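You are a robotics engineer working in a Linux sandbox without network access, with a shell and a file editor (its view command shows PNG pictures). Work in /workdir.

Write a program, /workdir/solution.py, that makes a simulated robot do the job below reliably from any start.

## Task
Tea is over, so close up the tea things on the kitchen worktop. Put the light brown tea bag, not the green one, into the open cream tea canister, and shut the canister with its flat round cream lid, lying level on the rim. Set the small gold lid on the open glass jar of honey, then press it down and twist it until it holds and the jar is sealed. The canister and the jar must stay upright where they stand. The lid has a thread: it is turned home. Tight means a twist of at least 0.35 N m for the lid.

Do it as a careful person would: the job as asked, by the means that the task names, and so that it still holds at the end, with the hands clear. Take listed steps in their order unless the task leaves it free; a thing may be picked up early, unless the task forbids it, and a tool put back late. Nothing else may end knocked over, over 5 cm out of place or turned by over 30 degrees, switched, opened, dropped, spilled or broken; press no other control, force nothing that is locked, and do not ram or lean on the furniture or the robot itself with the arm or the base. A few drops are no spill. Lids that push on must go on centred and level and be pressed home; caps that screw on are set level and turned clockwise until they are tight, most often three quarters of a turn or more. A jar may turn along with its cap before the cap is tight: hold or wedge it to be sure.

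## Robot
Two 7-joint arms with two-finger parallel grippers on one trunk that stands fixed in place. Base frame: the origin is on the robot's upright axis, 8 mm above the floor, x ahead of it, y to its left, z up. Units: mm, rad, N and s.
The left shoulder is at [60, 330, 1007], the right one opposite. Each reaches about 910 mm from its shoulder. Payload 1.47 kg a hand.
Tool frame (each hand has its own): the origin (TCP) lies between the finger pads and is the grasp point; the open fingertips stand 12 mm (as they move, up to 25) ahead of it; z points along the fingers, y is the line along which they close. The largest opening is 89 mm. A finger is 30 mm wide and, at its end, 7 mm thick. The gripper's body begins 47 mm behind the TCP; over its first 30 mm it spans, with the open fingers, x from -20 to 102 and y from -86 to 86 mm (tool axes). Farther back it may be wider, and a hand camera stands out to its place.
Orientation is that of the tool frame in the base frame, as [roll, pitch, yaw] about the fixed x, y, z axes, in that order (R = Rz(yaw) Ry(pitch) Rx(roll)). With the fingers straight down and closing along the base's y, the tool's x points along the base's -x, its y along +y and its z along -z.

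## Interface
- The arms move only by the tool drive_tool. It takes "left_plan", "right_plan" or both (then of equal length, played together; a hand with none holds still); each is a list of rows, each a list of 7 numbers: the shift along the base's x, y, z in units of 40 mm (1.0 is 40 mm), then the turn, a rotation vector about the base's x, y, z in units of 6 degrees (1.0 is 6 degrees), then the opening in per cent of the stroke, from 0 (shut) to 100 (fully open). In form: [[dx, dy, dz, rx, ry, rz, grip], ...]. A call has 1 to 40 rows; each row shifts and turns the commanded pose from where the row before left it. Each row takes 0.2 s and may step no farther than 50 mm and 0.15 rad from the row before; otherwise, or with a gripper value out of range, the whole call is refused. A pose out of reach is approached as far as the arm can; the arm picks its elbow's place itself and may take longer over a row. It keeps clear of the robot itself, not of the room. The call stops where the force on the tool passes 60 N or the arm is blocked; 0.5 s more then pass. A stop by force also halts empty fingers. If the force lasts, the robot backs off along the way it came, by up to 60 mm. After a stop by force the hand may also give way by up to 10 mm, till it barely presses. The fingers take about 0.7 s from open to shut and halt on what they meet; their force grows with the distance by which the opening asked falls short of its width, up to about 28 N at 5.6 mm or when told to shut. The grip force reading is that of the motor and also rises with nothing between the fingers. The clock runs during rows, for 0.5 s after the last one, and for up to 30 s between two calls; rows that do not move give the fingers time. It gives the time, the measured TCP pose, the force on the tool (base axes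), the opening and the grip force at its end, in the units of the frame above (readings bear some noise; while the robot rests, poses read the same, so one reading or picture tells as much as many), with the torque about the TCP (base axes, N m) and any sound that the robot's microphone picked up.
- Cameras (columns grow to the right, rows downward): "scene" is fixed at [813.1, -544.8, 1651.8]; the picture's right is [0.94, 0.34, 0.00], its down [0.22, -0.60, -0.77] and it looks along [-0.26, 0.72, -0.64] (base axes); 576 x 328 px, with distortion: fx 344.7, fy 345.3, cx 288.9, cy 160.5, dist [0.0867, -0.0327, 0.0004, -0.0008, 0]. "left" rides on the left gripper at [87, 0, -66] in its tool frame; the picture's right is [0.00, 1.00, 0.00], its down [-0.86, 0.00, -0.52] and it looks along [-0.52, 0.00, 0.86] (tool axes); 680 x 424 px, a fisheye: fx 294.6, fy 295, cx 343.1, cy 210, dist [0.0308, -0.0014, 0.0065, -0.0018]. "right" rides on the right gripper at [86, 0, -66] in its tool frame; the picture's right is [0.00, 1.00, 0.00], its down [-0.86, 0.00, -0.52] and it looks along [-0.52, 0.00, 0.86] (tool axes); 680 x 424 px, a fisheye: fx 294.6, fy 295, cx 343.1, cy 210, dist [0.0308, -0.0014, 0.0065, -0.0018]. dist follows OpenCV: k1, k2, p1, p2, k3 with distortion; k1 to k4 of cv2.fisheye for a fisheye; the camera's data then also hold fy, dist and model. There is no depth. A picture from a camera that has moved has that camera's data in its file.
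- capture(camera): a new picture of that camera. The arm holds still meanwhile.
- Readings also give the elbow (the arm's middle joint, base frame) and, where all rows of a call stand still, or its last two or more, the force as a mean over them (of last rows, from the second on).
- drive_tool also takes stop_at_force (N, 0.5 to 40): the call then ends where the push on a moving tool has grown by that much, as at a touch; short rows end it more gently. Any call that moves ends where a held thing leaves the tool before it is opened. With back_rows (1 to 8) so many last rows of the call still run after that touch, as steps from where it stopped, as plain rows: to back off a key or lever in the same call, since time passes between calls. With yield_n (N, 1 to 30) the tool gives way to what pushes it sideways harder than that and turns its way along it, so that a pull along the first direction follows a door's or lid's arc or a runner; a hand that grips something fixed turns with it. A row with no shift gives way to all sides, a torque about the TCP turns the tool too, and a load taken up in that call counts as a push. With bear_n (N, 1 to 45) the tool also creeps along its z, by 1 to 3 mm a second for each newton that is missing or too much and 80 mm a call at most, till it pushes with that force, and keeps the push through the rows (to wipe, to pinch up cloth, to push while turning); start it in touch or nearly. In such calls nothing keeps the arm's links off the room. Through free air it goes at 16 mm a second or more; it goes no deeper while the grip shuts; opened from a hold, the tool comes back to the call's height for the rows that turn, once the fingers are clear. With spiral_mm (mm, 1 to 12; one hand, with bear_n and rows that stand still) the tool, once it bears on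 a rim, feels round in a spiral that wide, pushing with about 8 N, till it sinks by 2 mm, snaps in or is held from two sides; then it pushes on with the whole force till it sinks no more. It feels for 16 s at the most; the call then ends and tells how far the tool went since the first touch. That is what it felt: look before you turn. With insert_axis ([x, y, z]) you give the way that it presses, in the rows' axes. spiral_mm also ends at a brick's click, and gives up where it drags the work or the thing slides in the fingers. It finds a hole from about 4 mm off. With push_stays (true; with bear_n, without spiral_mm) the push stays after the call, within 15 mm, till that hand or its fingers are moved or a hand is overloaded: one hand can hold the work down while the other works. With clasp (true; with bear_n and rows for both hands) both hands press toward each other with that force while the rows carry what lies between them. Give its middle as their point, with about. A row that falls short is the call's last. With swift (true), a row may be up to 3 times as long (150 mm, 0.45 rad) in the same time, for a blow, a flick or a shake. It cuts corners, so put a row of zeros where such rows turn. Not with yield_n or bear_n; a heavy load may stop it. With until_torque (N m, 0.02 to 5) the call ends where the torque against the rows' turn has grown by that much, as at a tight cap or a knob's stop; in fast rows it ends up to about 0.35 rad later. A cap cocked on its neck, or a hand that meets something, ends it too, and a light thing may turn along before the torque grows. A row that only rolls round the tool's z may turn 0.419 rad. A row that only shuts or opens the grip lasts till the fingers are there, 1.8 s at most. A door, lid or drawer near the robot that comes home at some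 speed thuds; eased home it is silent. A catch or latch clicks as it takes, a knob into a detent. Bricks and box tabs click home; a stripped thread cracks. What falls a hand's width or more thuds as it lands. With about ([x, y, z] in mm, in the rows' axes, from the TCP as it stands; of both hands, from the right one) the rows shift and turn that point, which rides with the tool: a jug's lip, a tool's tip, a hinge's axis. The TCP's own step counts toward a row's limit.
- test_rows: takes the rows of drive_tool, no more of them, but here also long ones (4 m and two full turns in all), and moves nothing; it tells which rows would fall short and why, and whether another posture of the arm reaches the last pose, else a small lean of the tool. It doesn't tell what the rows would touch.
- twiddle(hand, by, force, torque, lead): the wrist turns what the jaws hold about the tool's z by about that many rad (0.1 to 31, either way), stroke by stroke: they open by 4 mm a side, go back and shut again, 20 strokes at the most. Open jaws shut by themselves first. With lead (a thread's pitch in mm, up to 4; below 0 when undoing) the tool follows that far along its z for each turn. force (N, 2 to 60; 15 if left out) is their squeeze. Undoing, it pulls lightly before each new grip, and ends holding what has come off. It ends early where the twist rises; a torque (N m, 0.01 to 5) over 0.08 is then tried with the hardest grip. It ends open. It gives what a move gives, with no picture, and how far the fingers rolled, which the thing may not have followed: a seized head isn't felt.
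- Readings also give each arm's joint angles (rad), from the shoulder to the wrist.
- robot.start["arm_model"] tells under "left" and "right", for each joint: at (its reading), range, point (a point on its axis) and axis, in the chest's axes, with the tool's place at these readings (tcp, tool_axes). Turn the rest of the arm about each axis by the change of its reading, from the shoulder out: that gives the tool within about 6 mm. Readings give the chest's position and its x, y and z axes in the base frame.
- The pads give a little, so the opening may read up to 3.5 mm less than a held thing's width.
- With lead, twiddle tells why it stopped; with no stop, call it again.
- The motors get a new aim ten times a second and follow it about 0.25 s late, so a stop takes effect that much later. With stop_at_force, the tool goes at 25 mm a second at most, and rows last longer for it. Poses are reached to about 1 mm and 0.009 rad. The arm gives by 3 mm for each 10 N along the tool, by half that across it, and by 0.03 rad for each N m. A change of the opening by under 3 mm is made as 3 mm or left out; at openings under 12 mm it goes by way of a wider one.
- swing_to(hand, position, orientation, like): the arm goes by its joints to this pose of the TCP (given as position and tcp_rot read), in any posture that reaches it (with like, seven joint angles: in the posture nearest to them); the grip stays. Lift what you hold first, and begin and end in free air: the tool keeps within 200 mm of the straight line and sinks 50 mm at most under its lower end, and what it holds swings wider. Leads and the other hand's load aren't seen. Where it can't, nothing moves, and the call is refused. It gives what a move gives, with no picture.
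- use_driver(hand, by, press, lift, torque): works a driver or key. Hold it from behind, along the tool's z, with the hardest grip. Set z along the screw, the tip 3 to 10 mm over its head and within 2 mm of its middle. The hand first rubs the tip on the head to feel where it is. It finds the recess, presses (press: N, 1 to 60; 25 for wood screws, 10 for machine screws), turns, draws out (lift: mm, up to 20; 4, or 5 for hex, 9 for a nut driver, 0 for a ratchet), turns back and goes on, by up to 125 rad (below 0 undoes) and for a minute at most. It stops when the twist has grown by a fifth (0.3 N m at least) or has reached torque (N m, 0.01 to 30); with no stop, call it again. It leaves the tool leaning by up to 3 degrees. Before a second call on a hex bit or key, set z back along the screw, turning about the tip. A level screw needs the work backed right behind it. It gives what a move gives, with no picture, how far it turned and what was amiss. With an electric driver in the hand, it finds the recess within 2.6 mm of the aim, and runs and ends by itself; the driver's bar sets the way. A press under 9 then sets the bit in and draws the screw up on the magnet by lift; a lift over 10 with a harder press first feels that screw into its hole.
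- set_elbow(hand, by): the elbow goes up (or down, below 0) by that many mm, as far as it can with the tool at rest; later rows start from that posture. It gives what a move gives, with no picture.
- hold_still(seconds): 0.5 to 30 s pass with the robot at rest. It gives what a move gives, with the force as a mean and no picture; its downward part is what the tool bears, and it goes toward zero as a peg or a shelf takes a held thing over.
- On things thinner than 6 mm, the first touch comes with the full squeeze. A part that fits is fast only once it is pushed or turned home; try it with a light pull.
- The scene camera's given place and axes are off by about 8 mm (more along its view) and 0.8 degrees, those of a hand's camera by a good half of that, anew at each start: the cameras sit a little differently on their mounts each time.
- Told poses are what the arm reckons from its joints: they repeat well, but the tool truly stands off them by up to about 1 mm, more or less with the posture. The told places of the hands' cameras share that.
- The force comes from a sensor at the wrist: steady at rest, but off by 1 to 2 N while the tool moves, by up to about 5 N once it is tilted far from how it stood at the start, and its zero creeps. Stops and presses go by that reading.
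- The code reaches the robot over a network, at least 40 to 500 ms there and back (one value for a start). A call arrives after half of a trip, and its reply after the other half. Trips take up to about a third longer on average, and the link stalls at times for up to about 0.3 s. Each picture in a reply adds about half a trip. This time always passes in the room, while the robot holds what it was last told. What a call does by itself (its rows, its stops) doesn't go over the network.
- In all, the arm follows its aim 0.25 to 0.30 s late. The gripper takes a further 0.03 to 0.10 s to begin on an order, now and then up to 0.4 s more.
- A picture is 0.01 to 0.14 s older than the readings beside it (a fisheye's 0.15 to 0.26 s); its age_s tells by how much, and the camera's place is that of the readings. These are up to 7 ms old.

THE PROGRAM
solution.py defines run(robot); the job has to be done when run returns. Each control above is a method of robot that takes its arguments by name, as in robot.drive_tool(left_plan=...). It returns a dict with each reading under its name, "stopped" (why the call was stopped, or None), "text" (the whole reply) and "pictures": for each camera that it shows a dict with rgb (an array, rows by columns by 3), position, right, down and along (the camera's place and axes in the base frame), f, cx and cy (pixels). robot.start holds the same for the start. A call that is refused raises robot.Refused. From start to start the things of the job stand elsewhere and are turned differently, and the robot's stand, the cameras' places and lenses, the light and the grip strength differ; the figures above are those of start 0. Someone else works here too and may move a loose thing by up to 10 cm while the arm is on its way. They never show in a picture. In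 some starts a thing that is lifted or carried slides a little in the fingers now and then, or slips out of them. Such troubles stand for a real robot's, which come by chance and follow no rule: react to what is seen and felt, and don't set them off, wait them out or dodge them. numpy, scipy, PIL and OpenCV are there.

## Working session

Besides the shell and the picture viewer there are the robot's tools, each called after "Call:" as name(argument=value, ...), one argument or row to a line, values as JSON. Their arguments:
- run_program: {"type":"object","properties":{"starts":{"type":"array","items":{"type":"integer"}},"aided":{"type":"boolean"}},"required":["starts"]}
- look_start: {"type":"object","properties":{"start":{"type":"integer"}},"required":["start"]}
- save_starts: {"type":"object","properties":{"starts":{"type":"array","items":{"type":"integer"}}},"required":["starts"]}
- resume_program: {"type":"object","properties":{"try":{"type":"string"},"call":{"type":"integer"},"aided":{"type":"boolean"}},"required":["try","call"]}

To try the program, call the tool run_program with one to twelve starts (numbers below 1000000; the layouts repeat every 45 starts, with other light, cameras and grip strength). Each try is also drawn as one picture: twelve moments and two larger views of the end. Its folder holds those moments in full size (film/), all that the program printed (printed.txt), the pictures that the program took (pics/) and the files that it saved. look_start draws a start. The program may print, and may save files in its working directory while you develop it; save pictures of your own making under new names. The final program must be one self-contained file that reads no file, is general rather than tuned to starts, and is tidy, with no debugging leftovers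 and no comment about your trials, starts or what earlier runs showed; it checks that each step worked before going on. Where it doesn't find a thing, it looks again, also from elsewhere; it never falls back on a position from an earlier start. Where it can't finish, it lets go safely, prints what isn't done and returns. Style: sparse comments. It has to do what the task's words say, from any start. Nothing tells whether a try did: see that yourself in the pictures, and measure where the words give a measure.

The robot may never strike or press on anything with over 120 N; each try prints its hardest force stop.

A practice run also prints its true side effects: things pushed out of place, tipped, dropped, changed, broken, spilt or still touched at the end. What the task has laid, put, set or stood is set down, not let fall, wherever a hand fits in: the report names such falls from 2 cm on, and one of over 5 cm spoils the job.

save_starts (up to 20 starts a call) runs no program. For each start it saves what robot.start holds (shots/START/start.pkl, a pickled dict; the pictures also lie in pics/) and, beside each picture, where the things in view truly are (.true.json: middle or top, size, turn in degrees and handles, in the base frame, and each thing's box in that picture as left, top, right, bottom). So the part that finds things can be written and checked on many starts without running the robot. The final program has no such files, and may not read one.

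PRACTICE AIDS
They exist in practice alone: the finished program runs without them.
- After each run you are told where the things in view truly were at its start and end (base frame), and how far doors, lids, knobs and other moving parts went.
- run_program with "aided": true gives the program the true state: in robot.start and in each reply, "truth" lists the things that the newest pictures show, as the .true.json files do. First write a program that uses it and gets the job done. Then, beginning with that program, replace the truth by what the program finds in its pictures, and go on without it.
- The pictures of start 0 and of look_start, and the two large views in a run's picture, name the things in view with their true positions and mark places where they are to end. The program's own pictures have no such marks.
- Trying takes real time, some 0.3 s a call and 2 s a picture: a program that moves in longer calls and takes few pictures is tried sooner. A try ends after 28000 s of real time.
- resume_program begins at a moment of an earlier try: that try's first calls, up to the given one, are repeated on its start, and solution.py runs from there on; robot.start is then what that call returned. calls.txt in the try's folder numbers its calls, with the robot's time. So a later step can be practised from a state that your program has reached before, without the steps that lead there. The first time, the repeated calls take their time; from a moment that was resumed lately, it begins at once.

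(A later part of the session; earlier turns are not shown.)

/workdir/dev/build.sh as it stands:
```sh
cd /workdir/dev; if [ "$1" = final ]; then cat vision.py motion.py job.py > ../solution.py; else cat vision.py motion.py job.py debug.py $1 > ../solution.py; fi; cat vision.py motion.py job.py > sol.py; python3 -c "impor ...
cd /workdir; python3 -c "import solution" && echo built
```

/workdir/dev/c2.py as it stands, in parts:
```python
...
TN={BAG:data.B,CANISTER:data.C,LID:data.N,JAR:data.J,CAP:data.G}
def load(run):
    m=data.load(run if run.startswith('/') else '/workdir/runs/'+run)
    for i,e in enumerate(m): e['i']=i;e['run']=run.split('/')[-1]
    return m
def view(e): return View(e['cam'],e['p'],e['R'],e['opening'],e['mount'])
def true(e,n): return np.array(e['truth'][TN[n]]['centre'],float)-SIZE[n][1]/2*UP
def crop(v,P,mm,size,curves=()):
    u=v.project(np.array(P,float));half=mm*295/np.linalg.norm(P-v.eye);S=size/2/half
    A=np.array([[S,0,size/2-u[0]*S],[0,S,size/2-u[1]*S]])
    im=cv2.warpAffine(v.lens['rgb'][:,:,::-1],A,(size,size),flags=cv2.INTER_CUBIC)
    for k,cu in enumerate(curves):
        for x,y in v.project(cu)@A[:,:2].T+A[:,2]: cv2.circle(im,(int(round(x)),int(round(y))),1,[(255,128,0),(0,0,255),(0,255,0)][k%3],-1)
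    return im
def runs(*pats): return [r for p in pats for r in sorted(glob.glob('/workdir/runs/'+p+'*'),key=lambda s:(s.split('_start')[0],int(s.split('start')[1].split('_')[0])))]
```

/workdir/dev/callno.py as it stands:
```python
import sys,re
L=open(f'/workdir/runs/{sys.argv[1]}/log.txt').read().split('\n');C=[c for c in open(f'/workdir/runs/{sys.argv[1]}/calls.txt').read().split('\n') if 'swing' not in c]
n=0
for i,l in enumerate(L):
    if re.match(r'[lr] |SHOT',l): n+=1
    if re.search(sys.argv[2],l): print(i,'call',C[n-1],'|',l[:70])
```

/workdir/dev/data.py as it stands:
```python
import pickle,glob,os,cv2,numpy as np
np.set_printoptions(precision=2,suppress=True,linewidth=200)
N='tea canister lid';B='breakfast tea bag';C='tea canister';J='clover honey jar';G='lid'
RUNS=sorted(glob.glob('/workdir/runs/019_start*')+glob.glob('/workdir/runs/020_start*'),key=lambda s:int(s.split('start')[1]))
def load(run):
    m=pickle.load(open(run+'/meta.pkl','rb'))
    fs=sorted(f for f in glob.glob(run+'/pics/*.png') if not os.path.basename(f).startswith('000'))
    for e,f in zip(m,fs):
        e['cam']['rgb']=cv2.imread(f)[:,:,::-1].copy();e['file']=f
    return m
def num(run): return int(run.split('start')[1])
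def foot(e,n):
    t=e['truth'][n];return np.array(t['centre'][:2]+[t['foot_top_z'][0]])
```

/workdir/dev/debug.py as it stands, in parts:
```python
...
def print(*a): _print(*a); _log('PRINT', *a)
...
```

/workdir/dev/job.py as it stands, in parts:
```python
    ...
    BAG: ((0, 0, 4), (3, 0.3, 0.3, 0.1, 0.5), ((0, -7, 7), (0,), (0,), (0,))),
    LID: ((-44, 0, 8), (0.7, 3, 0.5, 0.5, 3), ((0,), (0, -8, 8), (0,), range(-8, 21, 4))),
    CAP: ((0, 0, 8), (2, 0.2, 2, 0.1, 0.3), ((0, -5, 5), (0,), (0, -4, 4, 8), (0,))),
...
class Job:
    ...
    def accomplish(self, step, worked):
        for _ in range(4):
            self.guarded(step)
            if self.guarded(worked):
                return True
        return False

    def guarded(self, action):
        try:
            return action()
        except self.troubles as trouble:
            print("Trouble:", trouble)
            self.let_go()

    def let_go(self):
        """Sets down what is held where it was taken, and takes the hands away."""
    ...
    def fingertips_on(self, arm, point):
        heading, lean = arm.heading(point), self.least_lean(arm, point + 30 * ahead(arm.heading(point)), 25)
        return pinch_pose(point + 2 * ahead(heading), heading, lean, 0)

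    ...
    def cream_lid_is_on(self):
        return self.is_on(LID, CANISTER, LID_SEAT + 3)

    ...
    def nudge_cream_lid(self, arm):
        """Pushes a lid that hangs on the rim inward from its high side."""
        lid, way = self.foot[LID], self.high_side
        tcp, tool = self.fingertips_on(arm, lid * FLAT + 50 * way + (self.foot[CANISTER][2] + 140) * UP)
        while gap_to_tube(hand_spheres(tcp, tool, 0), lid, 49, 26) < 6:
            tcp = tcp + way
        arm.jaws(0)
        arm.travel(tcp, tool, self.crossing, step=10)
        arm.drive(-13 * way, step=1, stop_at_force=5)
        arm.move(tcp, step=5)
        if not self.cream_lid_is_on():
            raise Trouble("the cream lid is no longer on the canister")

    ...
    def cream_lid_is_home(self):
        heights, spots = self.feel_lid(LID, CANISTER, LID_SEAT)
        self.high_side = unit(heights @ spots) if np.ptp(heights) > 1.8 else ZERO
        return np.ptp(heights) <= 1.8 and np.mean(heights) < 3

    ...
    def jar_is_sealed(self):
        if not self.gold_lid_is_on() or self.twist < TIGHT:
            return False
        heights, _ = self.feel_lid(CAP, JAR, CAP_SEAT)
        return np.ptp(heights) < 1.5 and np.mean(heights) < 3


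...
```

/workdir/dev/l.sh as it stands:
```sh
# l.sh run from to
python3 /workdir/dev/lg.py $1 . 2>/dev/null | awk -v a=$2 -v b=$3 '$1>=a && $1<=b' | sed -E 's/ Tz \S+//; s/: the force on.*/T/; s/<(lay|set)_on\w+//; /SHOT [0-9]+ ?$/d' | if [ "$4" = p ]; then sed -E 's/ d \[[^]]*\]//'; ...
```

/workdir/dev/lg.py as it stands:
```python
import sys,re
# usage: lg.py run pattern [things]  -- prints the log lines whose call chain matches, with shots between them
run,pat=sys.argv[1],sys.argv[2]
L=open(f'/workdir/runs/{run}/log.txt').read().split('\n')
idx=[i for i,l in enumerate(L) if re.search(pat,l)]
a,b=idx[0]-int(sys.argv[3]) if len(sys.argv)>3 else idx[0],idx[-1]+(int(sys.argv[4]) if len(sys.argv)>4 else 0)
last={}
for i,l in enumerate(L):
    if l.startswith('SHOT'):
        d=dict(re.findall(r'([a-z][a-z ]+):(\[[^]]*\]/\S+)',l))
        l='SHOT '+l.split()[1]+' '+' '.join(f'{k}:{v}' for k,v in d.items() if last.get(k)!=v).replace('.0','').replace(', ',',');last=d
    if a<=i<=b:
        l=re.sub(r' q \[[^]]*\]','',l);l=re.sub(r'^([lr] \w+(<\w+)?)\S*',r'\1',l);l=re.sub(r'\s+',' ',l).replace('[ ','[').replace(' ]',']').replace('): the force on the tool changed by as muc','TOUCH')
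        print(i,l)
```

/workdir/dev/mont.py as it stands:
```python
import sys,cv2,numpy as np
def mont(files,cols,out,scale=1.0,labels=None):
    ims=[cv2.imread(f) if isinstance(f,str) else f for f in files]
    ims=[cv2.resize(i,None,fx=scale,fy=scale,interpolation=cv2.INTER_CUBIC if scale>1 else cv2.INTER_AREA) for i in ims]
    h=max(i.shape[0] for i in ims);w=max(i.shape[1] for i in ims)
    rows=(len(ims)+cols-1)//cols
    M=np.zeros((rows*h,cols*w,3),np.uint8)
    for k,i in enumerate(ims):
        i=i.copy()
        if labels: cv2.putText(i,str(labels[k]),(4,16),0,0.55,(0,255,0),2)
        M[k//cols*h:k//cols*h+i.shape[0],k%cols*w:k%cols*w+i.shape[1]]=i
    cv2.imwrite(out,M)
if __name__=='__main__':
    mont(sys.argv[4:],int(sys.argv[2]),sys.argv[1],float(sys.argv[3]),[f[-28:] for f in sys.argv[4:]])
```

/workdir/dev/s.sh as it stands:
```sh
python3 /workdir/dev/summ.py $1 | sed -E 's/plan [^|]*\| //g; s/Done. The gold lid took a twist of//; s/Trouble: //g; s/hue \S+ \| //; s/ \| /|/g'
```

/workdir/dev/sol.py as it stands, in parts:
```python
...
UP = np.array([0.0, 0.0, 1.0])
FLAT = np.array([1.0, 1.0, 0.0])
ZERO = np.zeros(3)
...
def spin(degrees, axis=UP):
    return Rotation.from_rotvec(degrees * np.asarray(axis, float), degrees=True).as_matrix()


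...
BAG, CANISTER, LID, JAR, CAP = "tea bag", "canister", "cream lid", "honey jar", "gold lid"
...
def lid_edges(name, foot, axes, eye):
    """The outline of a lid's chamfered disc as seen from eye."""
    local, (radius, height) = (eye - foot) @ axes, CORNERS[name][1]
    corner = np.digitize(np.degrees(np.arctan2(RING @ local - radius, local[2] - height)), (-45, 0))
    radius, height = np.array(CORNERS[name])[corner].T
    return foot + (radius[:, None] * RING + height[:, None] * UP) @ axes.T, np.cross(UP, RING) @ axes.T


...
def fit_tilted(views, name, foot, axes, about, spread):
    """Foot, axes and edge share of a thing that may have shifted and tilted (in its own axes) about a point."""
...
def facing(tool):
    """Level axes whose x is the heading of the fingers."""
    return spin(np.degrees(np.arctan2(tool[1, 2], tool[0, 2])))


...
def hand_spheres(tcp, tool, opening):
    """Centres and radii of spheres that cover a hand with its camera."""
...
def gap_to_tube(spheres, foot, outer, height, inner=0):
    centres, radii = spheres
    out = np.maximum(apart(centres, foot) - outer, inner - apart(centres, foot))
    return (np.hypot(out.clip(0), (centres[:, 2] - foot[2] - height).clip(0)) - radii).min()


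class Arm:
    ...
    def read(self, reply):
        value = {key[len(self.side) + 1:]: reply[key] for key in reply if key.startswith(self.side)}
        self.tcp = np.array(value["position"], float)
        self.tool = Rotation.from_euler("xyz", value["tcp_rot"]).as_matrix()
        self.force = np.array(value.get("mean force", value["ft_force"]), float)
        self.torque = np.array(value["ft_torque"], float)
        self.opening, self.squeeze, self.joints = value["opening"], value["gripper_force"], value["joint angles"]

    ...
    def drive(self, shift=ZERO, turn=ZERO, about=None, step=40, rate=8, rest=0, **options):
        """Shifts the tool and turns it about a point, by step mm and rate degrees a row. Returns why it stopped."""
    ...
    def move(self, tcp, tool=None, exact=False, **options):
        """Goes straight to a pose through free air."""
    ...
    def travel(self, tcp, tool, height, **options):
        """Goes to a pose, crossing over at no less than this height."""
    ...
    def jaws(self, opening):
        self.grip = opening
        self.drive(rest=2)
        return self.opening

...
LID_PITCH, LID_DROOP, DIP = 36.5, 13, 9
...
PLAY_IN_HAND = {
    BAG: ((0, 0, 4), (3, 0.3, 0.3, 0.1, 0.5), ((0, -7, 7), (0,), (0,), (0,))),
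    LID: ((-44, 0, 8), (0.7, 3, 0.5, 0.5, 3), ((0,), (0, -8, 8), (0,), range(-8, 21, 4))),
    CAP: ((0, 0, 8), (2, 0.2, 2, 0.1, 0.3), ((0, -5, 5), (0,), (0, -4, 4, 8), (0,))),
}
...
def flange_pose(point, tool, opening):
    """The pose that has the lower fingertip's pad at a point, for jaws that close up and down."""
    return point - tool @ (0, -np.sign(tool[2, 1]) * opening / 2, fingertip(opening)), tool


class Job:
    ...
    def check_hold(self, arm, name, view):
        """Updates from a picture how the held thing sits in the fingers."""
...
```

Call:
run_program(
  starts=[299,300,301,302,303,305,306,308,309,311,313,317],
  aided=true,
)

```text
start 299: the program ran to its end; ended at 481 s after 278 calls; force stops 0; side effects: none; picture: runs/054_start299/film.png
truly, at the start (base frame, mm): breakfast tea bag middle [662.0, 125.0, 917.0], turned -2.0 degrees; tea canister middle [793.0, 139.0, 981.0], turned -2.0 degrees; tea canister lid middle [699.0, 273.0, 926.0], turned -2.0 degrees; clover honey jar middle [725.0, -200.0, 970.0], turned -53.0 degrees
truly, at the end (base frame, mm): tea canister middle [799.0, 137.0, 981.0], turned -2.0 degrees; tea canister lid middle [799.0, 137.0, 1053.0], turned -12.0 degrees; clover honey jar middle [721.0, -202.0, 970.0], turned -53.0 degrees
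truly, parts that move: kettle lid turns from 0 (shut) to 82 (open) degrees: -0 at the start, -0 to -0 on the way, -0 at the end; cutlery unit right drawer slides from 0 (shut) to 417 (open) mm: 0 at the start, 0 to 0 on the way, 0 at the end; cutlery unit left drawer slides from 0 (shut) to 417 (open) mm: 0 at the start, 0 to 0 on the way, 0 at the end
Done. The gold lid took a twist of 0.52 N m.

start 300: the program ran to its end; ended at 470 s after 276 calls; force stops 0; side effects: none; picture: runs/054_start300/film.png
truly, at the start (base frame, mm): breakfast tea bag middle [680.0, 114.0, 909.0], turned -7.0 degrees; tea canister middle [812.0, 119.0, 973.0], turned -7.0 degrees; tea canister lid middle [727.0, 260.0, 918.0], turned -7.0 degrees; clover honey jar middle [781.0, -201.0, 962.0], turned -61.0 degrees
truly, at the end (base frame, mm): tea canister middle [817.0, 115.0, 973.0], turned -7.0 degrees; tea canister lid middle [817.0, 115.0, 1045.0], turned -16.0 degrees; clover honey jar middle [779.0, -202.0, 962.0], turned -63.0 degrees
truly, parts that move: kettle lid turns from 0 (shut) to 82 (open) degrees: -0 at the start, -0 to -0 on the way, -0 at the end; cutlery unit right drawer slides from 0 (shut) to 417 (open) mm: 0 at the start, 0 to 0 on the way, 0 at the end; cutlery unit left drawer slides from 0 (shut) to 417 (open) mm: 0 at the start, 0 to 0 on the way, 0 at the end
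Done. The gold lid took a twist of 0.63 N m.

start 301: the program ran to its end; ended at 311 s after 184 calls; force stops 0; side effects: none; picture: runs/054_start301/film.png
truly, at the start (base frame, mm): breakfast tea bag middle [722.0, 198.0, 917.0], turned 6.0 degrees; tea canister middle [849.0, 231.0, 981.0], turned 6.0 degrees; tea canister lid middle [737.0, 351.0, 927.0], turned 6.0 degrees; clover honey jar middle [897.0, -97.0, 970.0], turned -105.0 degrees
truly, at the end (base frame, mm): tea canister middle [844.0, 230.0, 981.0], turned 5.0 degrees; tea canister lid middle [848.0, 229.0, 1058.0], turned -4.0 degrees; clover honey jar middle [897.0, -97.0, 970.0], turned -105.0 degrees
truly, parts that move: kettle lid turns from 0 (shut) to 82 (open) degrees: -0 at the start, -0 to -0 on the way, -0 at the end; cutlery unit right drawer slides from 0 (shut) to 417 (open) mm: 0 at the start, 0 to 0 on the way, 0 at the end
Trouble: the left arm does not reach
Trouble: the left arm does not reach
Trouble: the left arm does not reach
Not done: press the cream lid home; set the gold lid on the honey jar; screw the gold lid tight

start 302: the program ran to its end; ended at 496 s after 305 calls; force stops 0; side effects: none; picture: runs/054_start302/film.png
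truly, at the start (base frame, mm): breakfast tea bag middle [683.0, 225.0, 924.0], turned 3.0 degrees; tea canister middle [812.0, 251.0, 988.0], turned 3.0 degrees; tea canister lid middle [706.0, 376.0, 934.0], turned 3.0 degrees; clover honey jar middle [678.0, -95.0, 977.0], turned -146.0 degrees
truly, at the end (base frame, mm): tea canister middle [817.0, 253.0, 988.0], turned 3.0 degrees; tea canister lid middle [817.0, 253.0, 1061.0], turned -7.0 degrees; clover honey jar middle [674.0, -96.0, 977.0], turned -150.0 degrees
truly, parts that move: kettle lid turns from 0 (shut) to 82 (open) degrees: -0 at the start, -0 to -0 on the way, -0 at the end; cutlery unit right drawer slides from 0 (shut) to 417 (open) mm: 0 at the start, 0 to 0 on the way, 0 at the end; cutlery unit left drawer slides from 0 (shut) to 417 (open) mm: 0 at the start, 0 to 0 on the way, 0 at the end
Done. The gold lid took a twist of 0.49 N m.

start 303: the program ran to its end; ended at 814 s after 392 calls; force stops 0; side effects: none; picture: runs/054_start303/film.png
truly, at the start (base frame, mm): breakfast tea bag middle [657.0, 200.0, 910.0], turned 5.0 degrees; tea canister middle [785.0, 231.0, 974.0], turned 5.0 degrees; tea canister lid middle [674.0, 352.0, 920.0], turned 5.0 degrees; clover honey jar middle [857.0, -121.0, 963.0], turned -94.0 degrees
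truly, at the end (base frame, mm): tea canister middle [793.0, 233.0, 974.0], turned 4.0 degrees; tea canister lid middle [793.0, 233.0, 1047.0], turned -5.0 degrees; clover honey jar middle [857.0, -120.0, 963.0], turned -94.0 degrees
truly, parts that move: kettle lid turns from 0 (shut) to 82 (open) degrees: -0 at the start, -0 to -0 on the way, -0 at the end; cutlery unit right drawer slides from 0 (shut) to 417 (open) mm: 0 at the start, 0 to 0 on the way, 0 at the end
Done. The gold lid took a twist of 0.53 N m.

start 305: the program ran to its end; ended at 474 s after 290 calls; force stops 0; side effects: none; picture: runs/054_start305/film.png
truly, at the start (base frame, mm): breakfast tea bag middle [626.0, 37.0, 913.0], turned -2.0 degrees; tea canister middle [756.0, 52.0, 977.0], turned -2.0 degrees; tea canister lid middle [661.0, 186.0, 923.0], turned -2.0 degrees; clover honey jar middle [752.0, -249.0, 966.0], turned -66.0 degrees
truly, at the end (base frame, mm): tea canister middle [762.0, 48.0, 977.0], turned -2.0 degrees; tea canister lid middle [762.0, 48.0, 1050.0], turned -11.0 degrees; clover honey jar middle [748.0, -247.0, 966.0], turned -66.0 degrees
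truly, parts that move: kettle lid turns from 0 (shut) to 82 (open) degrees: -0 at the start, -0 to -0 on the way, -0 at the end; cutlery unit right drawer slides from 0 (shut) to 417 (open) mm: 0 at the start, 0 to 0 on the way, 0 at the end
Done. The gold lid took a twist of 0.71 N m.

start 306: the program ran to its end; ended at 474 s after 290 calls; force stops 0; side effects: none; picture: runs/054_start306/film.png
truly, at the start (base frame, mm): breakfast tea bag middle [709.0, 238.0, 927.0], turned 1.0 degrees; tea canister middle [839.0, 261.0, 991.0], turned 1.0 degrees; tea canister lid middle [736.0, 389.0, 937.0], turned 1.0 degrees; clover honey jar middle [683.0, -4.0, 980.0], turned -113.0 degrees
truly, at the end (base frame, mm): tea canister middle [845.0, 259.0, 991.0], turned 2.0 degrees; tea canister lid middle [845.0, 259.0, 1064.0], turned -8.0 degrees; clover honey jar middle [680.0, -4.0, 980.0], turned -115.0 degrees
truly, parts that move: kettle lid turns from 0 (shut) to 82 (open) degrees: -0 at the start, -0 to -0 on the way, -0 at the end; cutlery unit right drawer slides from 0 (shut) to 417 (open) mm: 0 at the start, 0 to 0 on the way, 0 at the end; cutlery unit left drawer slides from 0 (shut) to 417 (open) mm: 0 at the start, 0 to 0 on the way, 0 at the end
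Done. The gold lid took a twist of 0.71 N m.

start 308: the program ran to its end; ended at 518 s after 339 calls; force stops 0; side effects: none; picture: runs/054_start308/film.png
truly, at the start (base frame, mm): breakfast tea bag middle [591.0, 180.0, 924.0], turned 4.0 degrees; tea canister middle [720.0, 209.0, 988.0], turned 4.0 degrees; tea canister lid middle [610.0, 332.0, 933.0], turned 4.0 degrees; clover honey jar middle [647.0, -111.0, 977.0], turned -96.0 degrees
truly, at the end (base frame, mm): tea canister middle [742.0, 204.0, 988.0], turned 2.0 degrees; tea canister lid middle [743.0, 204.0, 1060.0], turned -11.0 degrees; clover honey jar middle [644.0, -110.0, 977.0], turned -97.0 degrees; small glass board middle [655.0, 272.0, 918.0], turned 3.0 degrees; lid middle [644.0, -110.0, 1029.0], turned 104.0 degrees
truly, parts that move: kettle lid turns from 0 (shut) to 82 (open) degrees: -0 at the start, -0 to -0 on the way, -0 at the end; cutlery unit right drawer slides from 0 (shut) to 417 (open) mm: 0 at the start, 0 to 0 on the way, 0 at the end
Trouble: the left arm does not reach
Trouble: cannot find the cream lid
Done. The gold lid took a twist of 0.82 N m.

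start 309: the program ran to its end; ended at 514 s after 292 calls; force stops 0; side effects: none; picture: runs/054_start309/film.png
truly, at the start (base frame, mm): breakfast tea bag middle [671.0, 145.0, 912.0], turned -2.0 degrees; tea canister middle [802.0, 161.0, 976.0], turned -2.0 degrees; tea canister lid middle [706.0, 294.0, 922.0], turned -2.0 degrees; clover honey jar middle [672.0, -184.0, 965.0], turned -75.0 degrees
truly, at the end (base frame, mm): tea canister middle [811.0, 158.0, 976.0], turned -3.0 degrees; tea canister lid middle [811.0, 158.0, 1049.0], turned -16.0 degrees; clover honey jar middle [668.0, -185.0, 965.0], turned -77.0 degrees; lid middle [668.0, -185.0, 1018.0], turned 49.0 degrees
truly, parts that move: kettle lid turns from 0 (shut) to 82 (open) degrees: -0 at the start, -0 to -0 on the way, -0 at the end; cutlery unit right drawer slides from 0 (shut) to 417 (open) mm: 0 at the start, 0 to 0 on the way, 0 at the end; cutlery unit left drawer slides from 0 (shut) to 417 (open) mm: 0 at the start, 0 to 0 on the way, 0 at the end
Done. The gold lid took a twist of 0.60 N m.

start 311: the program ran to its end; ended at 561 s after 311 calls; force stops 0; side effects: none; picture: runs/054_start311/film.png
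truly, at the start (base frame, mm): breakfast tea bag middle [742.0, 140.0, 919.0], turned -6.0 degrees; tea canister middle [874.0, 146.0, 983.0], turned -6.0 degrees; tea canister lid middle [789.0, 286.0, 929.0], turned -6.0 degrees; clover honey jar middle [711.0, -143.0, 972.0], turned -126.0 degrees
truly, at the end (base frame, mm): tea canister middle [878.0, 145.0, 983.0], turned -6.0 degrees; tea canister lid middle [878.0, 145.0, 1056.0], turned -16.0 degrees; clover honey jar middle [707.0, -144.0, 972.0], turned -132.0 degrees
truly, parts that move: kettle lid turns from 0 (shut) to 82 (open) degrees: -0 at the start, -0 to -0 on the way, -0 at the end; cutlery unit right drawer slides from 0 (shut) to 417 (open) mm: 0 at the start, 0 to 0 on the way, 0 at the end; cutlery unit left drawer slides from 0 (shut) to 417 (open) mm: 0 at the start, 0 to 0 on the way, 0 at the end
Done. The gold lid took a twist of 0.62 N m.

start 313: the program ran to its end; ended at 540 s after 293 calls; force stops 0; side effects: none; picture: runs/054_start313/film.png
truly, at the start (base frame, mm): breakfast tea bag middle [687.0, 133.0, 925.0], turned -1.0 degrees; tea canister middle [817.0, 151.0, 989.0], turned -1.0 degrees; tea canister lid middle [719.0, 283.0, 934.0], turned -1.0 degrees; clover honey jar middle [658.0, -157.0, 978.0], turned -92.0 degrees
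truly, at the end (base frame, mm): tea canister middle [821.0, 151.0, 989.0], turned -2.0 degrees; tea canister lid middle [821.0, 151.0, 1061.0], turned -11.0 degrees; clover honey jar middle [657.0, -155.0, 978.0], turned -93.0 degrees; lid middle [657.0, -155.0, 1030.0], turned 104.0 degrees
truly, parts that move: kettle lid turns from 0 (shut) to 82 (open) degrees: -0 at the start, -0 to -0 on the way, -0 at the end; cutlery unit right drawer slides from 0 (shut) to 417 (open) mm: 0 at the start, 0 to 0 on the way, 0 at the end
Done. The gold lid took a twist of 0.69 N m.

start 317: the program ran to its end; ended at 591 s after 323 calls; force stops 0; side effects: none; picture: runs/054_start317/film.png
truly, at the start (base frame, mm): breakfast tea bag middle [670.0, 241.0, 921.0], turned 3.0 degrees; tea canister middle [799.0, 268.0, 985.0], turned 3.0 degrees; tea canister lid middle [692.0, 393.0, 931.0], turned 3.0 degrees; clover honey jar middle [697.0, 22.0, 974.0], turned -70.0 degrees
truly, at the end (base frame, mm): tea canister middle [807.0, 267.0, 985.0], turned 2.0 degrees; tea canister lid middle [807.0, 267.0, 1058.0], turned -9.0 degrees; clover honey jar middle [690.0, 25.0, 974.0], turned -68.0 degrees
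truly, parts that move: kettle lid turns from 0 (shut) to 82 (open) degrees: -0 at the start, -0 to -0 on the way, -0 at the end; cutlery unit right drawer slides from 0 (shut) to 417 (open) mm: 0 at the start, 0 to 0 on the way, 0 at the end; cutlery unit left drawer slides from 0 (shut) to 417 (open) mm: 0 at the start, 0 to 0 on the way, 0 at the end
Done. The gold lid took a twist of 0.81 N m.
```

```bash
cd /workdir/dev; sh s.sh 054 | sed -E 's/\|END.*//; s/\[[0-9]+\]S![a-z]+\|//g'
```

```text
299: lid T rel(2,0,77)t4 can(2,-2)|[0.9 1. 1.1]|cap T rel(0,0,55)t0 y51 jar(-3,-1)1|s271:52|cap T rel(0,0,52)t0 y141 jar(-4,-2)0|[0.4 0.5 0.5]|[315] 0.52 N m.
300: lid T rel(2,0,76)t4 can(2,-3)|[0.8 0.8 0.5]|cap T rel(0,0,55)t0 y65 jar(-2,-1)-1|s274:63|cap T rel(0,0,52)t0 y156 jar(-2,-1)-2|[-0.9 -0.8 -0.9]|[313] 0.63 N m.
301: [82]H cream li s0.44 t13.0/1 e(-1,0,-11)|[85]H cream li s0.45 t8.9/3 e(0,-1,-11)|lid T rel(6,0,78)t12 can(-6,0)|[-0.8 8.6 7.5]|[141]the left arm does not reach|[1.5 6.6 7.3]|[165]the left arm does not reach|[1.5 7.1 7.5]|[189]the left arm does not reach|[1.6 6.8 7.5]|[209]Not done: press the cream lid home; set the gold lid on the hone
302: lid T rel(1,0,79)t3 can(1,1)|[0.2 0.2 0.3]|cap T rel(0,0,56)t0 y166 jar(-3,-1)0|s255:49|cap T rel(0,0,53)t0 y260 jar(-4,-1)-4|[1.4 1.1 1.3]|[341] 0.49 N m.
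303: [15]N!jar|lid T rel(1,1,78)t4 can(3,2)|[0.2 0.3 0.4]|cap T rel(0,0,56)t0 y104 jar(-2,-1)0|s250:22|s268:53|cap T rel(0,0,53)t0 y193 jar(1,1)0|[-0.9 -0.9 -0.9]|[440] 0.53 N m.
305: lid T rel(1,-1,77)t3 can(3,-1)|[0.9 0.8 0.8]|cap T rel(0,0,56)t0 y80 jar(-2,1)0|s273:71|cap T rel(0,0,53)t0 y170 jar(-3,2)0|[2.2 2.2 2.3]|[329] 0.71 N m.
306: lid T rel(2,-1,78)t3 can(2,-1)|[0.7 0.8 0.4]|cap T rel(0,0,56)t0 y132 jar(-2,0)0|s274:40|s279:71|cap T rel(0,0,53)t0 y223 jar(-3,1)-2|[1.6 1.4 1.3]|[325] 0.71 N m.
308: [92]H cream li s0.89 t17.2/16 e(-3,1,1)|[95]H cream li s0.81 t8.8/8 e(-4,1,1)|[104]H cream li s0.86 t8.9/8 e(-3,1,1)|[129]the left arm does not reach|[135]N!lid|[179]cannot find the cream lid|lid T rel(1,0,78)t2 can(19,-4)|[0.7 0.6 0.5]|cap T rel(0,0,55)t0 y111 jar(-2,0)0|s220:39|s273:82|cap T rel(0,0,52)t0 y201 jar(-3,1)-1|[2.6 2.5 2.3]|[384] 0.82 N m.
309: [45]H tea bag  s0.53 t-2.1/2 e(0,0,1)|lid T rel(1,0,78)t4 can(6,-2)|[0.6 0.7 0.7]|cap T rel(0,0,56)t0 y36 jar(-3,-1)0|s273:60|cap T rel(0,0,53)t0 y126 jar(-4,-1)-2|[0.5 0.6 0.7]|[334] 0.60 N m.
311: [46]H tea bag  s0.38 t-17.7/0 e(125,34,171)|hue 0.111|lid T rel(1,0,78)t3 can(2,0)|[-0.4 -0.3 -0.1]|cap T rel(0,0,56)t0 y136 jar(-3,-1)0|s264:62|cap T rel(0,0,53)t0 y227 jar(-4,-1)-6|[0.3 0.5 0.6]|[357] 0.62 N m.
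313: [47]H tea bag  s0.58 t-5.6/6 e(0,0,-1)|lid T rel(2,0,76)t5 can(-2,0)|[ 0.3 -0. -0. ]|cap T rel(0,0,55)t0 y107 jar(-1,1)0|s250:18|s269:69|cap T rel(0,0,52)t0 y197 jar(0,2)-1|[1.6 1.5 1.5]|[331] 0.69 N m.
317: lid T rel(1,0,78)t3 can(4,1)|[-0.1 0.2 0.2]|cap T rel(0,0,56)t0 y92 jar(-3,-1)1|s271:81|cap T rel(0,0,53)t0 y182 jar(-7,3)2|[2.2 2.3 2.3]|[362] 0.81 N m.
```

```bash
cd /workdir/dev && sed -n '86,137p' ../runs/054_start308/log.txt | grep -v '^SHOT' | sed -E 's/^(. [a-z_]+<[a-z_]+)\S*/\1/; s/ Tz \S+//; s/ G \S+//; s/ +/ /g; s/ p \[[^]]*\]//' | cut -c1-150; sh l.sh 054_start308 100 140 | grep SHOT; sh l.sh 054_start301 76 86; cat c2.py
```

```text
l touch<pinch_lid d [ 0. -0.1 -7.5] F [0.7 0. 0.2] op 27.6 q [ 0.3 -0.3 -0.3 3. 0.4 -0.5 1.3] ): the force on the tool changed by as muc
l touch<pinch_lid d [0.2 0.1 0.1] F [ 0.6 -0.2 0.3] op 27.6 q [ 0.3 -0.3 -0.3 3. 0.4 -0.5 1.3] : the force on the tool changed by as much
l pinch_lid<lay_on_cream_lid d [20. 0.9 0.7] F [-1. 0. 1.4] op 27.6 q [ 0.4 -0.3 -0.3 2.9 0.3 -0.5 1.3] 
l jaws<pinch_lid d [ 0.6 -0.3 1.2] F [0.5 0.1 2.8] op 19.2 q [ 0.4 -0.3 -0.3 2.9 0.3 -0.5 1.3] 
l move<pinch_lid d [ 8.9 -0.1 28.5] F [ 0. -0.4 -2. ] op 16.4 q [ 0.2 -0.3 -0.2 2.8 0.4 -0.3 1.2] 
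l move<pinch_lid d [ 0.1 0.1 151.4] F [ 0.1 0.3 -1.5] op 16.4 q [-0.3 -0.6 0.3 2.6 0.5 0.3 1.2] 
HELD cream lid [ 0.5 -1.7 68.5] from [ 0. 1.9 68.1] share 0.89 tilt 17.2 16 err [-3.4 1.3 1.2]
l move<travel d [ 140.2 -128.9 0.2] F [ 0.3 -0.4 -1.2] op 16.4 q [-0.1 -0.1 0.4 2.2 0.4 -0.1 1.2] 
HELD cream lid [ 0.4 -1.7 68.5] from [ 0.5 -1.7 68.5] share 0.81 tilt 8.8 8 err [-3.7 0.8 1.3]
STILL canister False ['0.96', '0.95', '0.27'] err [-9.3 4.3 -1.4]
l move<travel d [ 3.7 -71.6 -0.4] F [ 0.2 0.1 -1.7] op 16.4 q [-1.1 -0.1 1.4 2.2 -0.1 -0.1 1.9] 
l move<travel d [12.6 68.8 -1.2] F [ 0.4 -0.4 -2. ] op 16.4 q [-0.5 -0. 0.7 2.2 0.3 -0.1 1.3] 
NOTE canister True [728.9 205.7 919.7] err [-0.1 0.7 -0.8]
l move<travel d [-7.8 -0.3 3.3] F [ 0.4 0.4 -1.9] op 16.4 q [-0.4 -0.1 0.6 2.2 0.4 -0.1 1.2] 
HELD cream lid [ 0.2 -1.8 68.6] from [ 0.4 -1.7 68.5] share 0.86 tilt 8.9 8 err [-3.1 0.6 0.7]
STILL canister True ['0.79', '0.55', '0.71'] err [-0.1 0.6 -1. ]
l move<ease_on d [ -0.7 0. -23.5] F [ 0.2 0.6 -1.6] op 16.4 q [-0.3 -0. 0.6 2.2 0.5 -0.1 1.2] 
l move<ease_on d [ 0.5 -1.6 -11. ] F [ 0.4 0. -1.6] op 16.4 q [-0.3 -0. 0.6 2.2 0.5 -0.2 1.1] 
l move<ease_on d [0.1 0.4 0.9] F [ 0.5 -0.4 -1.5] op 16.4 q [-0.2 -0. 0.6 2.2 0.7 -0.2 0.9] 
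l move<ease_on d [-1.5 1.7 -1.2] F [ 0.3 0. -1.3] op 16.4 q [-0.2 0. 0.6 2.2 1. -0.2 0.6] 
l move<ease_on d [1.9 0.2 0.3] F [ 0.3 0.1 -1.4] op 16.4 q [-0.2 0. 0.6 2.1 1.1 -0.2 0.6] 
l touch<ease_on d [-0.3 -0.8 -7.5] F [ 0.5 0.3 -1.6] op 16.4 q [-0.7 0.1 1.1 2. 1.5 -0.2 0.1] 
l ease_on<lay_on_cream_lid d [ 6.2 -0.8 -0.8] F [-0.1 0.4 -1.6] op 16.4 q [-0.7 0.1 1.1 2. 1.4 -0.3 0.2] 
l ease_on<lay_on_cream_lid d [-2.8 0.5 -8.8] F [0. 0.8 0.3] op 16.4 q [-1. 0.4 1.5 2.2 0.8 -0.6 0.5] 
l touch<lay_on_cream_lid d [ 0. -0.2 -0.1] F [0. 0.2 0.6] op 16.4 q [-1. 0.4 1.5 2.2 0.8 -0.6 0.5] : the force on the tool changed by as much
l touch<lay_on_cream_lid d [0. 0. 0.] F [0.3 0.1 0.8] op 16.4 q [-1. 0.4 1.5 2.2 0.8 -0.6 0.5] : the force on the tool changed by as much
l move<roll_off_rim d [ 2.8 -0.8 3.8] F [ 0.1 0. -0.3] op 21.7 q [-0.8 0.1 1.2 2.1 1.1 -0.3 0.4] 
l move<roll_off_rim d [2.9 0.4 2.8] F [ 0.6 -0.1 -0.1] op 25.7 q [-0.7 0.4 1.3 1.8 1.9 -0.5 -0.5] 
l move<roll_off_rim d [ 3.8 -1.3 3.3] F [ 0.5 -0.3 0. ] op 30.4 q [-0.6 0.6 1.4 1.5 2. -0.8 -0.7] 
l move<roll_off_rim d [ 3.4 -0.4 1.5] F [ 0.1 -0.2 0. ] op 34.4 q [-0.5 0.7 1.4 1.3 2. -1. -0.9] 
l move<roll_off_rim d [ 4. -1.2 1.3] F [-0.1 0. -0.4] op 39.7 q [-0.3 0.8 1.3 1. 2. -1.2 -1. ] 
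l move<roll_off_rim d [ 2.8 0.2 -1.8] F [ 0.1 0.2 -0.5] op 43.7 q [-0. 1. 1.5 0.5 1.8 -1.4 -1.3] 
l roll_off_rim<lay_on_cream_lid d [-1.8 -0.1 2.8] F [ 0.1 -0.1 0. ] op 43.7 q [-0. 1. 1.5 0.5 1.8 -1.4 -1.3] 
l roll_off_rim<lay_on_cream_lid d [-20. 3.9 0. ] F [ 0. 0.3 -0.5] op 43.7 q [-0.3 0.9 1.4 0.9 1.9 -1.3 -1.1] 
l move<travel d [-1.4 -0.2 34.3] F [ 0.4 -0.3 0.2] op 88.7 q [-0.1 1. 1.7 0.6 1.6 -1.5 -1.2] 
l move<travel d [0. 0.1 0.3] F [ 0.2 -0.5 0.3] op 88.7 q [-0.1 1. 1.7 0.6 1.6 -1.5 -1.2] 
l move<travel d [ 0. -11.6 -0.6] F [ 0.4 -0.1 -0.3] op 88.7 q [ 0. 1. 1.6 0.4 1.6 -1.5 -1.5] 
l move<travel d [-1.3 -5.7 -1.3] F [ 0.4 0.1 -0.5] op 88.7 q [-0. 1. 1.7 0.5 1.6 -1.5 -1.6] 
l move<travel d [-0.6 -6.3 -0.1] F [ 0.2 -0.2 0.1] op 88.7 q [ 0. 1. 1.6 0.4 1.6 -1.5 -1.8] 
PRINT Trouble: the left arm does not reach
l move<travel d [-155.6 136.7 89. ] F [ 0.4 0. -0.6] op 88.7 q [-1.3 0.8 2.3 1.8 1.9 -1.4 -2.2] 
l move<travel d [ 40.2 -4.6 -39.9] F [ 0.2 -0.3 -0.2] op 88.7 q [-0.8 -0.7 0.7 2.3 0.6 0.9 -0.3] 
l move<travel d [-3.2 70. 0.1] F [-0.2 0.1 -0.3] op 88.7 q [-0.8 -0.7 0.6 2.3 0.6 0.9 -0.4] 
NOTE cream lid False [559.9 351.6 919.8] err 
l move<travel d [-82.1 -73.6 0.1] F [0.1 0.4 0. ] op 88.7 q [-0.7 -1. 0.6 2.4 0.7 1.1 -0.3] 
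100 SHOT 25 cream lid:[739,205,1108]/-10/8
103 SHOT 26 cream lid:[731,205,1112]/-10/8
132 SHOT 27 tea bag:[737,206,928]/-13/0 canister:[739,205,988]/2/0 cream lid:[740,205,1066]/-11/2
76 l touch<pinch_lid d [-0.1 0. 0.] F [0. 0.1 1.] op 27.5 G 0.1 T
77 l pinch_lid d [20.6 1.2 -0.1] F [-0.7 0.1 0.3] op 27.5 G 0.0 
78 l jaws<pinch_lid d [-0.2 -0.5 -0.2] F [-0.3 0.1 0.2] op 22.5 G 28.1 
79 l move<pinch_lid d [9.7 -0.3 30.5] F [-0.5 0.1 -0.2] op 22.5 G 27.8 
80 l move<pinch_lid d [0.2 0.3 150.6] F [-0.3 0.1 -0.1] op 22.5 G 28.2 
81 SHOT 19 cream lid:[754,351,1109]/5/1
82 HELD cream lid [0.3 -1. 68.1] from [0.3 -1. 68.1] share 0.44 tilt 13.0 1 err [-0.8 0.3 -11.2]
83 l move<travel d [93.7 -111.1 3.1] F [-0.5 0.1 -0.2] op 22.5 G 27.6 
84 SHOT 20 cream lid:[848,232,1116]/-3/3
85 HELD cream lid [0.3 -1. 68.1] from [0.3 -1. 68.1] share 0.45 tilt 8.9 3 err [0.5 -0.6 -10.9]
86 STILL canister True ['0.88', '0.73', '0.68'] err [0.4 0.5 -1.2]
import sys,pickle,glob,cv2,numpy as np
import data
from sol import *
from mont import mont
np.set_printoptions(precision=2,suppress=True,linewidth=200)
TN={BAG:data.B,CANISTER:data.C,LID:data.N,JAR:data.J,CAP:data.G}
def load(run):
    m=data.load(run if run.startswith('/') else '/workdir/runs/'+run)
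    for i,e in enumerate(m): e['i']=i;e['run']=run.split('/')[-1]
    return m
def view(e): return View(e['cam'],e['p'],e['R'],e['opening'],e['mount'])
def true(e,n): return np.array(e['truth'][TN[n]]['centre'],float)-SIZE[n][1]/2*UP
def crop(v,P,mm,size,curves=()):
    u=v.project(np.array(P,float));half=mm*295/np.linalg.norm(P-v.eye);S=size/2/half
    A=np.array([[S,0,size/2-u[0]*S],[0,S,size/2-u[1]*S]])
    im=cv2.warpAffine(v.lens['rgb'][:,:,::-1],A,(size,size),flags=cv2.INTER_CUBIC)
    for k,cu in enumerate(curves):
        for x,y in v.project(cu)@A[:,:2].T+A[:,2]: cv2.circle(im,(int(round(x)),int(round(y))),1,[(255,128,0),(0,0,255),(0,255,0)][k%3],-1)
    return im
def runs(*pats): return [r for p in pats for r in sorted(glob.glob('/workdir/runs/'+p+'*'),key=lambda s:(s.split('_start')[0],int(s.split('start')[1].split('_')[0])))]
```

```bash
cd /workdir/dev && cat > t.py <<'E'
from c2 import *
m=load('054_start301')
ims=[m[i]['cam']['rgb'][:,:,::-1] for i in (19,20)]
cv2.imwrite('o.png',np.hstack([cv2.resize(i[60:400,170:520],None,fx=1.5,fy=1.5) for i in ims]))
E
python3 t.py
```

```text
(no output)
```

View /workdir/dev/o.png

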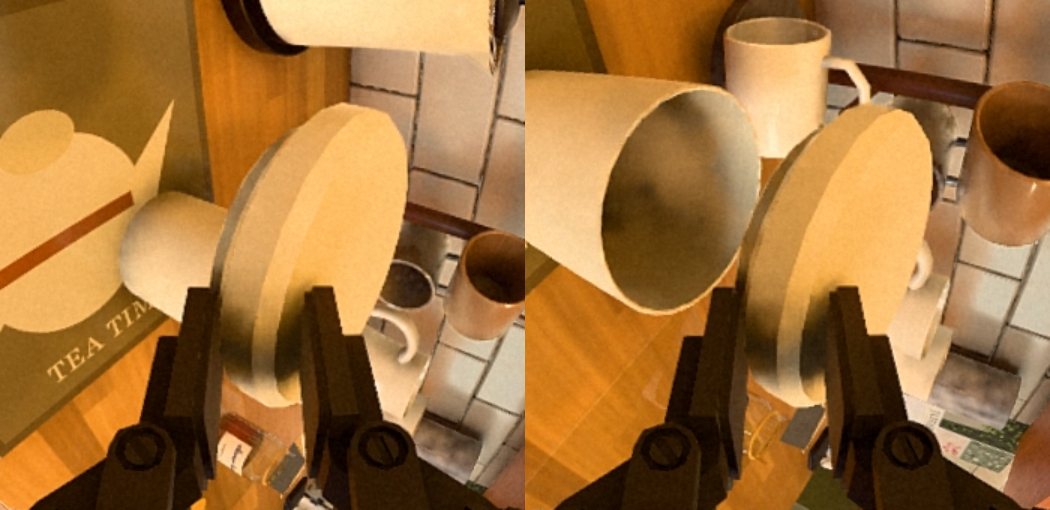

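```bash
cd /workdir/dev && cat > t_held.py <<'E'
from c2 import *
import sol
from multiprocessing import Pool
class A: pass
def one(r):
    out=[]
    try: m=load(r)
    except Exception: return out
    for mode in MODES:
        sol.edges=MODES[mode]
        j=Job.__new__(Job);j.taken_from={};res=[]
        for e in m:
            if not (e['tag'].startswith('look<pinch_lid') or e['tag'].startswith('look<bring<lay')) or e['opening']<8: continue
            a=A();a.tcp,a.tool,a.opening=e['p'],e['R'],e['opening']
            if 'pinch' in e['tag']:
                axes=facing(a.tool)@spin(LID_DROOP,(0,1,0));j.held=(axes@(44,0,-8)-flange_pose(ZERO,a.tool,a.opening)[0])@a.tool,a.tool.T@axes
            sh=[]
            def ft(*x):
                r=FT(*x);sh.append(r[2]);return r[0],r[1],r[2]+BONUS
            sol.fit_tilted=ft
            j.check_hold(a,LID,view(e));ax=a.tool@j.held[1]
            err=(a.tcp+a.tool@j.held[0]+13*(ax[:,2]-UP)-true(e,LID))@facing(a.tool)
            res.append([*err,max(sh),int(r.split('start')[1]),e['i']])
        out.append(res)
    return out
E0=sol.edges;FT=sol.fit_tilted;BONUS=1
def E1(name,foot,axes,view):
    p,t,s=E0(name,foot,axes,view);return p,t,0*s
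MODES={'signed':E0,'unsigned':E1}
R=[x for x in Pool(4).map(one,runs('038','040','045','053','054')) if x]
for k,mode in enumerate(MODES):
    a=np.array(sum([x[k] for x in R],[]));n=np.linalg.norm(a[:,:3],axis=1)
    print(mode,len(a),'mean',a[:,:3].mean(0),'sd',a[:,:3].std(0),'share pct',np.percentile(a[:,3],(0,5,50)));print(a[np.argsort(-n)[:5]]);print(a[a[:,4]==301])
E
nproc; time python3 t_held.py
```

```text
2
signed 117 mean [ 0.37 -0.1  -0.31] sd [0.96 1.14 0.9 ] share pct [0.45 0.73 0.86]
[[ -1.25  -4.69  -5.38   0.45 301.    19.  ]
 [ -3.68   0.79   1.26   0.81 308.    23.  ]
 [ -3.44   1.34   1.24   0.89 308.    22.  ]
 [  0.53  -3.67   1.17   0.85 236.    19.  ]
 [  2.28  -2.58   1.05   0.96  98.    28.  ]]
[[ -1.25  -4.69  -5.38   0.45 301.    19.  ]
 [  0.33  -0.38  -0.95   0.88 301.    20.  ]]
unsigned 117 mean [ 0.36 -0.07 -0.69] sd [1.08 1.26 2.86] share pct [0.42 0.81 0.94]
[[ -4.66  -1.87 -20.6    0.42 297.    20.  ]
 [ -2.08  -0.49 -20.57   0.5  297.    19.  ]
 [ -0.47   7.54  -9.12   0.56 301.    19.  ]
 [ -3.82   0.54   1.28   0.92 308.    23.  ]
 [ -3.52   1.37   1.29   0.93 308.    22.  ]]
[[ -0.47   7.54  -9.12   0.56 301.    19.  ]
 [  0.37  -0.27  -0.93   0.93 301.    20.  ]]
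real	0m43.183s
user	1m20.645s
sys	0m1.115s
```

```bash
cd /workdir/dev && cat > t.py <<'E'
from c2 import *
ims=[]
for r,i in (('054_start301',19),('053_start297',19)):
    e=load(r)[i];v=view(e);F=facing(e['R']);t=e['truth'][TN[LID]]
    c=np.array(t['centre']);tip=e['p']-flange_pose(ZERO,e['R'],e['opening'])[0]
    print((c-tip)@F,t['tilt'],e['opening'])
    for d in range(-12,21,4):
        axes=F@spin(d,(0,1,0));foot=tip+axes@(44,0,-8)
        f,a,s=fit_tilted([v],LID,foot,axes,tip,PLAY_IN_HAND[LID][1]);print(d,(f+13*a[:,2]-c)@F,'%.2f'%s,end=';')
    f,a,s=fit_tilted([v],LID,c-13*UP,F,tip,PLAY_IN_HAND[LID][1]);print('\ntrue',(f+13*a[:,2]-c)@F,a[:,2]@F,s)
    ims.append(crop(v,c,80,450,[lid_edges(LID,f,a,v.eye)[0],lid_edges(LID,tip+F@(44,0,-8),F,v.eye)[0]]))
cv2.imwrite('o.png',np.hstack(ims))
E
python3 t.py
```

```text
[44.81 -0.09  6.13] 1 22.5
-12 [-1.94  4.26  9.56] 0.29;-8 [-0.84  2.37  3.27] 0.48;-4 [-0.24  0.54  0.55] 0.66;0 [-0.23  0.15 -1.2 ] 0.87;4 [-0.24  0.15 -1.2 ] 0.87;8 [-0.18  1.01 -5.86] 0.29;12 [-0.29 -0.07 -9.14] 0.26;16 [ -0.96   0.51 -12.71] 0.31;20 [ -1.85  -0.24 -17.27] 0.27;
true [-0.14  0.31 -1.  ] [ 0.01 -0.    1.  ] 0.8723404255319149
[44.24 -1.14  6.12] 1 22.2
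-12 [-2.83  1.88 10.25] 0.26;-8 [-0.45  2.6   3.05] 0.31;-4 [ 0.4   0.35 -1.39] 0.66;0 [ 0.35  0.36 -1.38] 0.69;4 [-1.11  3.03 -1.8 ] 0.40;8 [ 0.09  0.94 -6.66] 0.24;12 [ -0.69  -3.07 -10.51] 0.35;16 [ -0.6   -4.01 -11.85] 0.31;20 [ -1.09   1.21 -16.37] 0.16;
true [ 0.31  0.5  -1.19] [ 0.02 -0.    1.  ] 0.7245128949483236
```

View /workdir/dev/o.png

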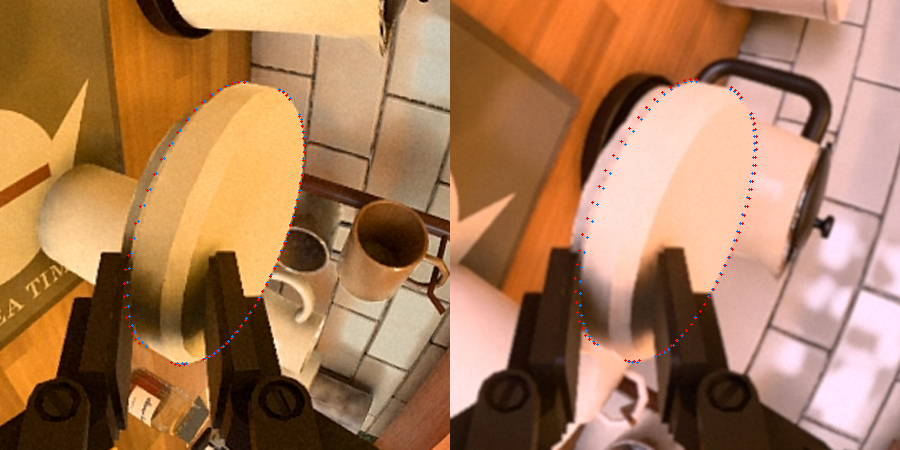

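```bash
cd /workdir/dev && sed -i 's/range(-8, 21, 4)/range(-18, 19, 3)/' job.py; sed -n '134,143p' ../runs/054_start301/log.txt | sed -E 's/^(. [a-z_]+<[a-z_]+)\S*/\1/; s/ Tz \S+//; s/ G \S+//; s/ +/ /g' | cut -c1-170; python3 callno.py 054_start301 'jaws<nudge' | head -2; python3 - <<'E'
import pickle
m=pickle.load(open('/workdir/runs/054_start301/meta.pkl','rb'))
print(m[-1]['foot'],m[-1]['mount'])
E
```

```text
CALL feel_lid [-0.8 8.6 7.5]
CALL cream_lid_is_home False
l jaws<nudge_cream_lid p [ 855.1 204.5 1109.3] d [-0.1 0. -0.1] F [-0.3 0. 0.2] op 0.0 q [-0. 0.7 0.3 1.1 -0.4 0.6 0.2] 
l move<travel p [ 854.9 204.5 1125.5] d [-0.2 0. 16.2] F [-0.6 -0.1 0.2] op 0.0 q [-0. 0.7 0.3 1. -0.4 0.7 0.2] 
l move<travel p [ 902.8 210.6 1125.8] d [47.9 6.1 0.3] F [-0.5 -0.1 0.4] op 0.0 q [ 0.1 1.1 0.3 0.4 -0.3 0.8 0.1] 
l move<travel p [ 903. 210.9 1125.4] d [ 0.2 0.3 -0.4] F [-0.3 0.1 0.4] op 0.0 q [ 0.1 1.1 0.3 0.4 -0.3 0.8 0.1] 
l move<travel p [ 903.6 211.8 1125.8] d [0.6 0.9 0.4] F [-0.7 0.1 0.8] op 0.0 q [ 0.1 1.1 0.3 0.4 -0.3 0.8 0.1] 
l move<travel p [ 904.2 211.9 1124.6] d [ 0.6 0.1 -1.2] F [-0.3 -0.2 0.2] op 0.0 q [ 0.1 1.1 0.3 0.4 -0.3 0.8 0.1] 
PRINT Trouble: the left arm does not reach
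l move<travel p [ 510.4 330.1 1217.8] d [-393.8 118.2 93.2] F [0.1 0.3 0.2] op 0.0 q [-0.2 -0.7 0.1 2.3 0.2 0.6 -0.2] 
135 call 113 178.4 s drive_tool | l jaws<nudge_cream_lid<press_cream_lid<guarded<acc p [ 855.1  204.5 11
159 call 135 219.5 s drive_tool | l jaws<nudge_cream_lid<press_cream_lid<guarded<acc p [ 854.8  204.6 11
{'canister': array([849.39982433, 231.53802376, 912.31683858]), 'cream lid': array([737.51542971, 350.90968472, 913.03735189]), 'honey jar': array([897.93299909, -96.48135662, 916.56406556]), 'gold lid': array([ 813.63848673, -213.82921653,  916.34454625])} [-0.24050668 -1.68817729  7.18791314 -0.04752572  0.08347711  0.36408958]
```

```bash
cd /workdir/dev && python3 - <<'E'
s=open('job.py').read()
old=s[s.index("        tcp, tool = self.fingertips_on(arm, lid * FLAT + 50 * way"):s.index("        arm.move(tcp, step=5)\n")]
new='''        for distance in range(50, 90):
            tcp, tool = self.fingertips_on(arm, lid * FLAT + distance * way + (self.foot[CANISTER][2] + 146) * UP)
            if gap_to_tube(hand_spheres(tcp, tool, 0), lid, 49, 26) > 6:
                break
        arm.jaws(0)
        arm.travel(tcp, tool, self.crossing, step=10)
        arm.drive(-(14 + 6 * max(0, way @ tool[:, 2])) * way, step=1, stop_at_force=5)
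'''
s=s.replace(old,new)
s=s.replace('''            if self.guarded(worked):
                return True
''','''            verdict = self.guarded(worked)
            if verdict or verdict is None and self.guarded(worked):
                return True
''')
s=s.replace("return np.ptp(heights) < 1.5 and np.mean(heights) < 3","return np.ptp(heights) < 1.5 and np.mean(heights) < 5")
open('job.py','w').write(s)
E
cat > x5.py <<'E'

def _run(robot):
    job = Job(robot); job.arms[0].mount = np.array([-0.24,-1.688,7.188,-0.0475,0.083,0.364]); job.level = 914
    job.foot[CANISTER] = np.array([849.4, 231.5, 912.3]); job.cream_lid_is_on(); job.cream_lid_is_home()
    print(job.accomplish(job.press_cream_lid, job.cream_lid_is_home)); job.let_go()
E
sh build.sh x5.py
```

```text
built
```

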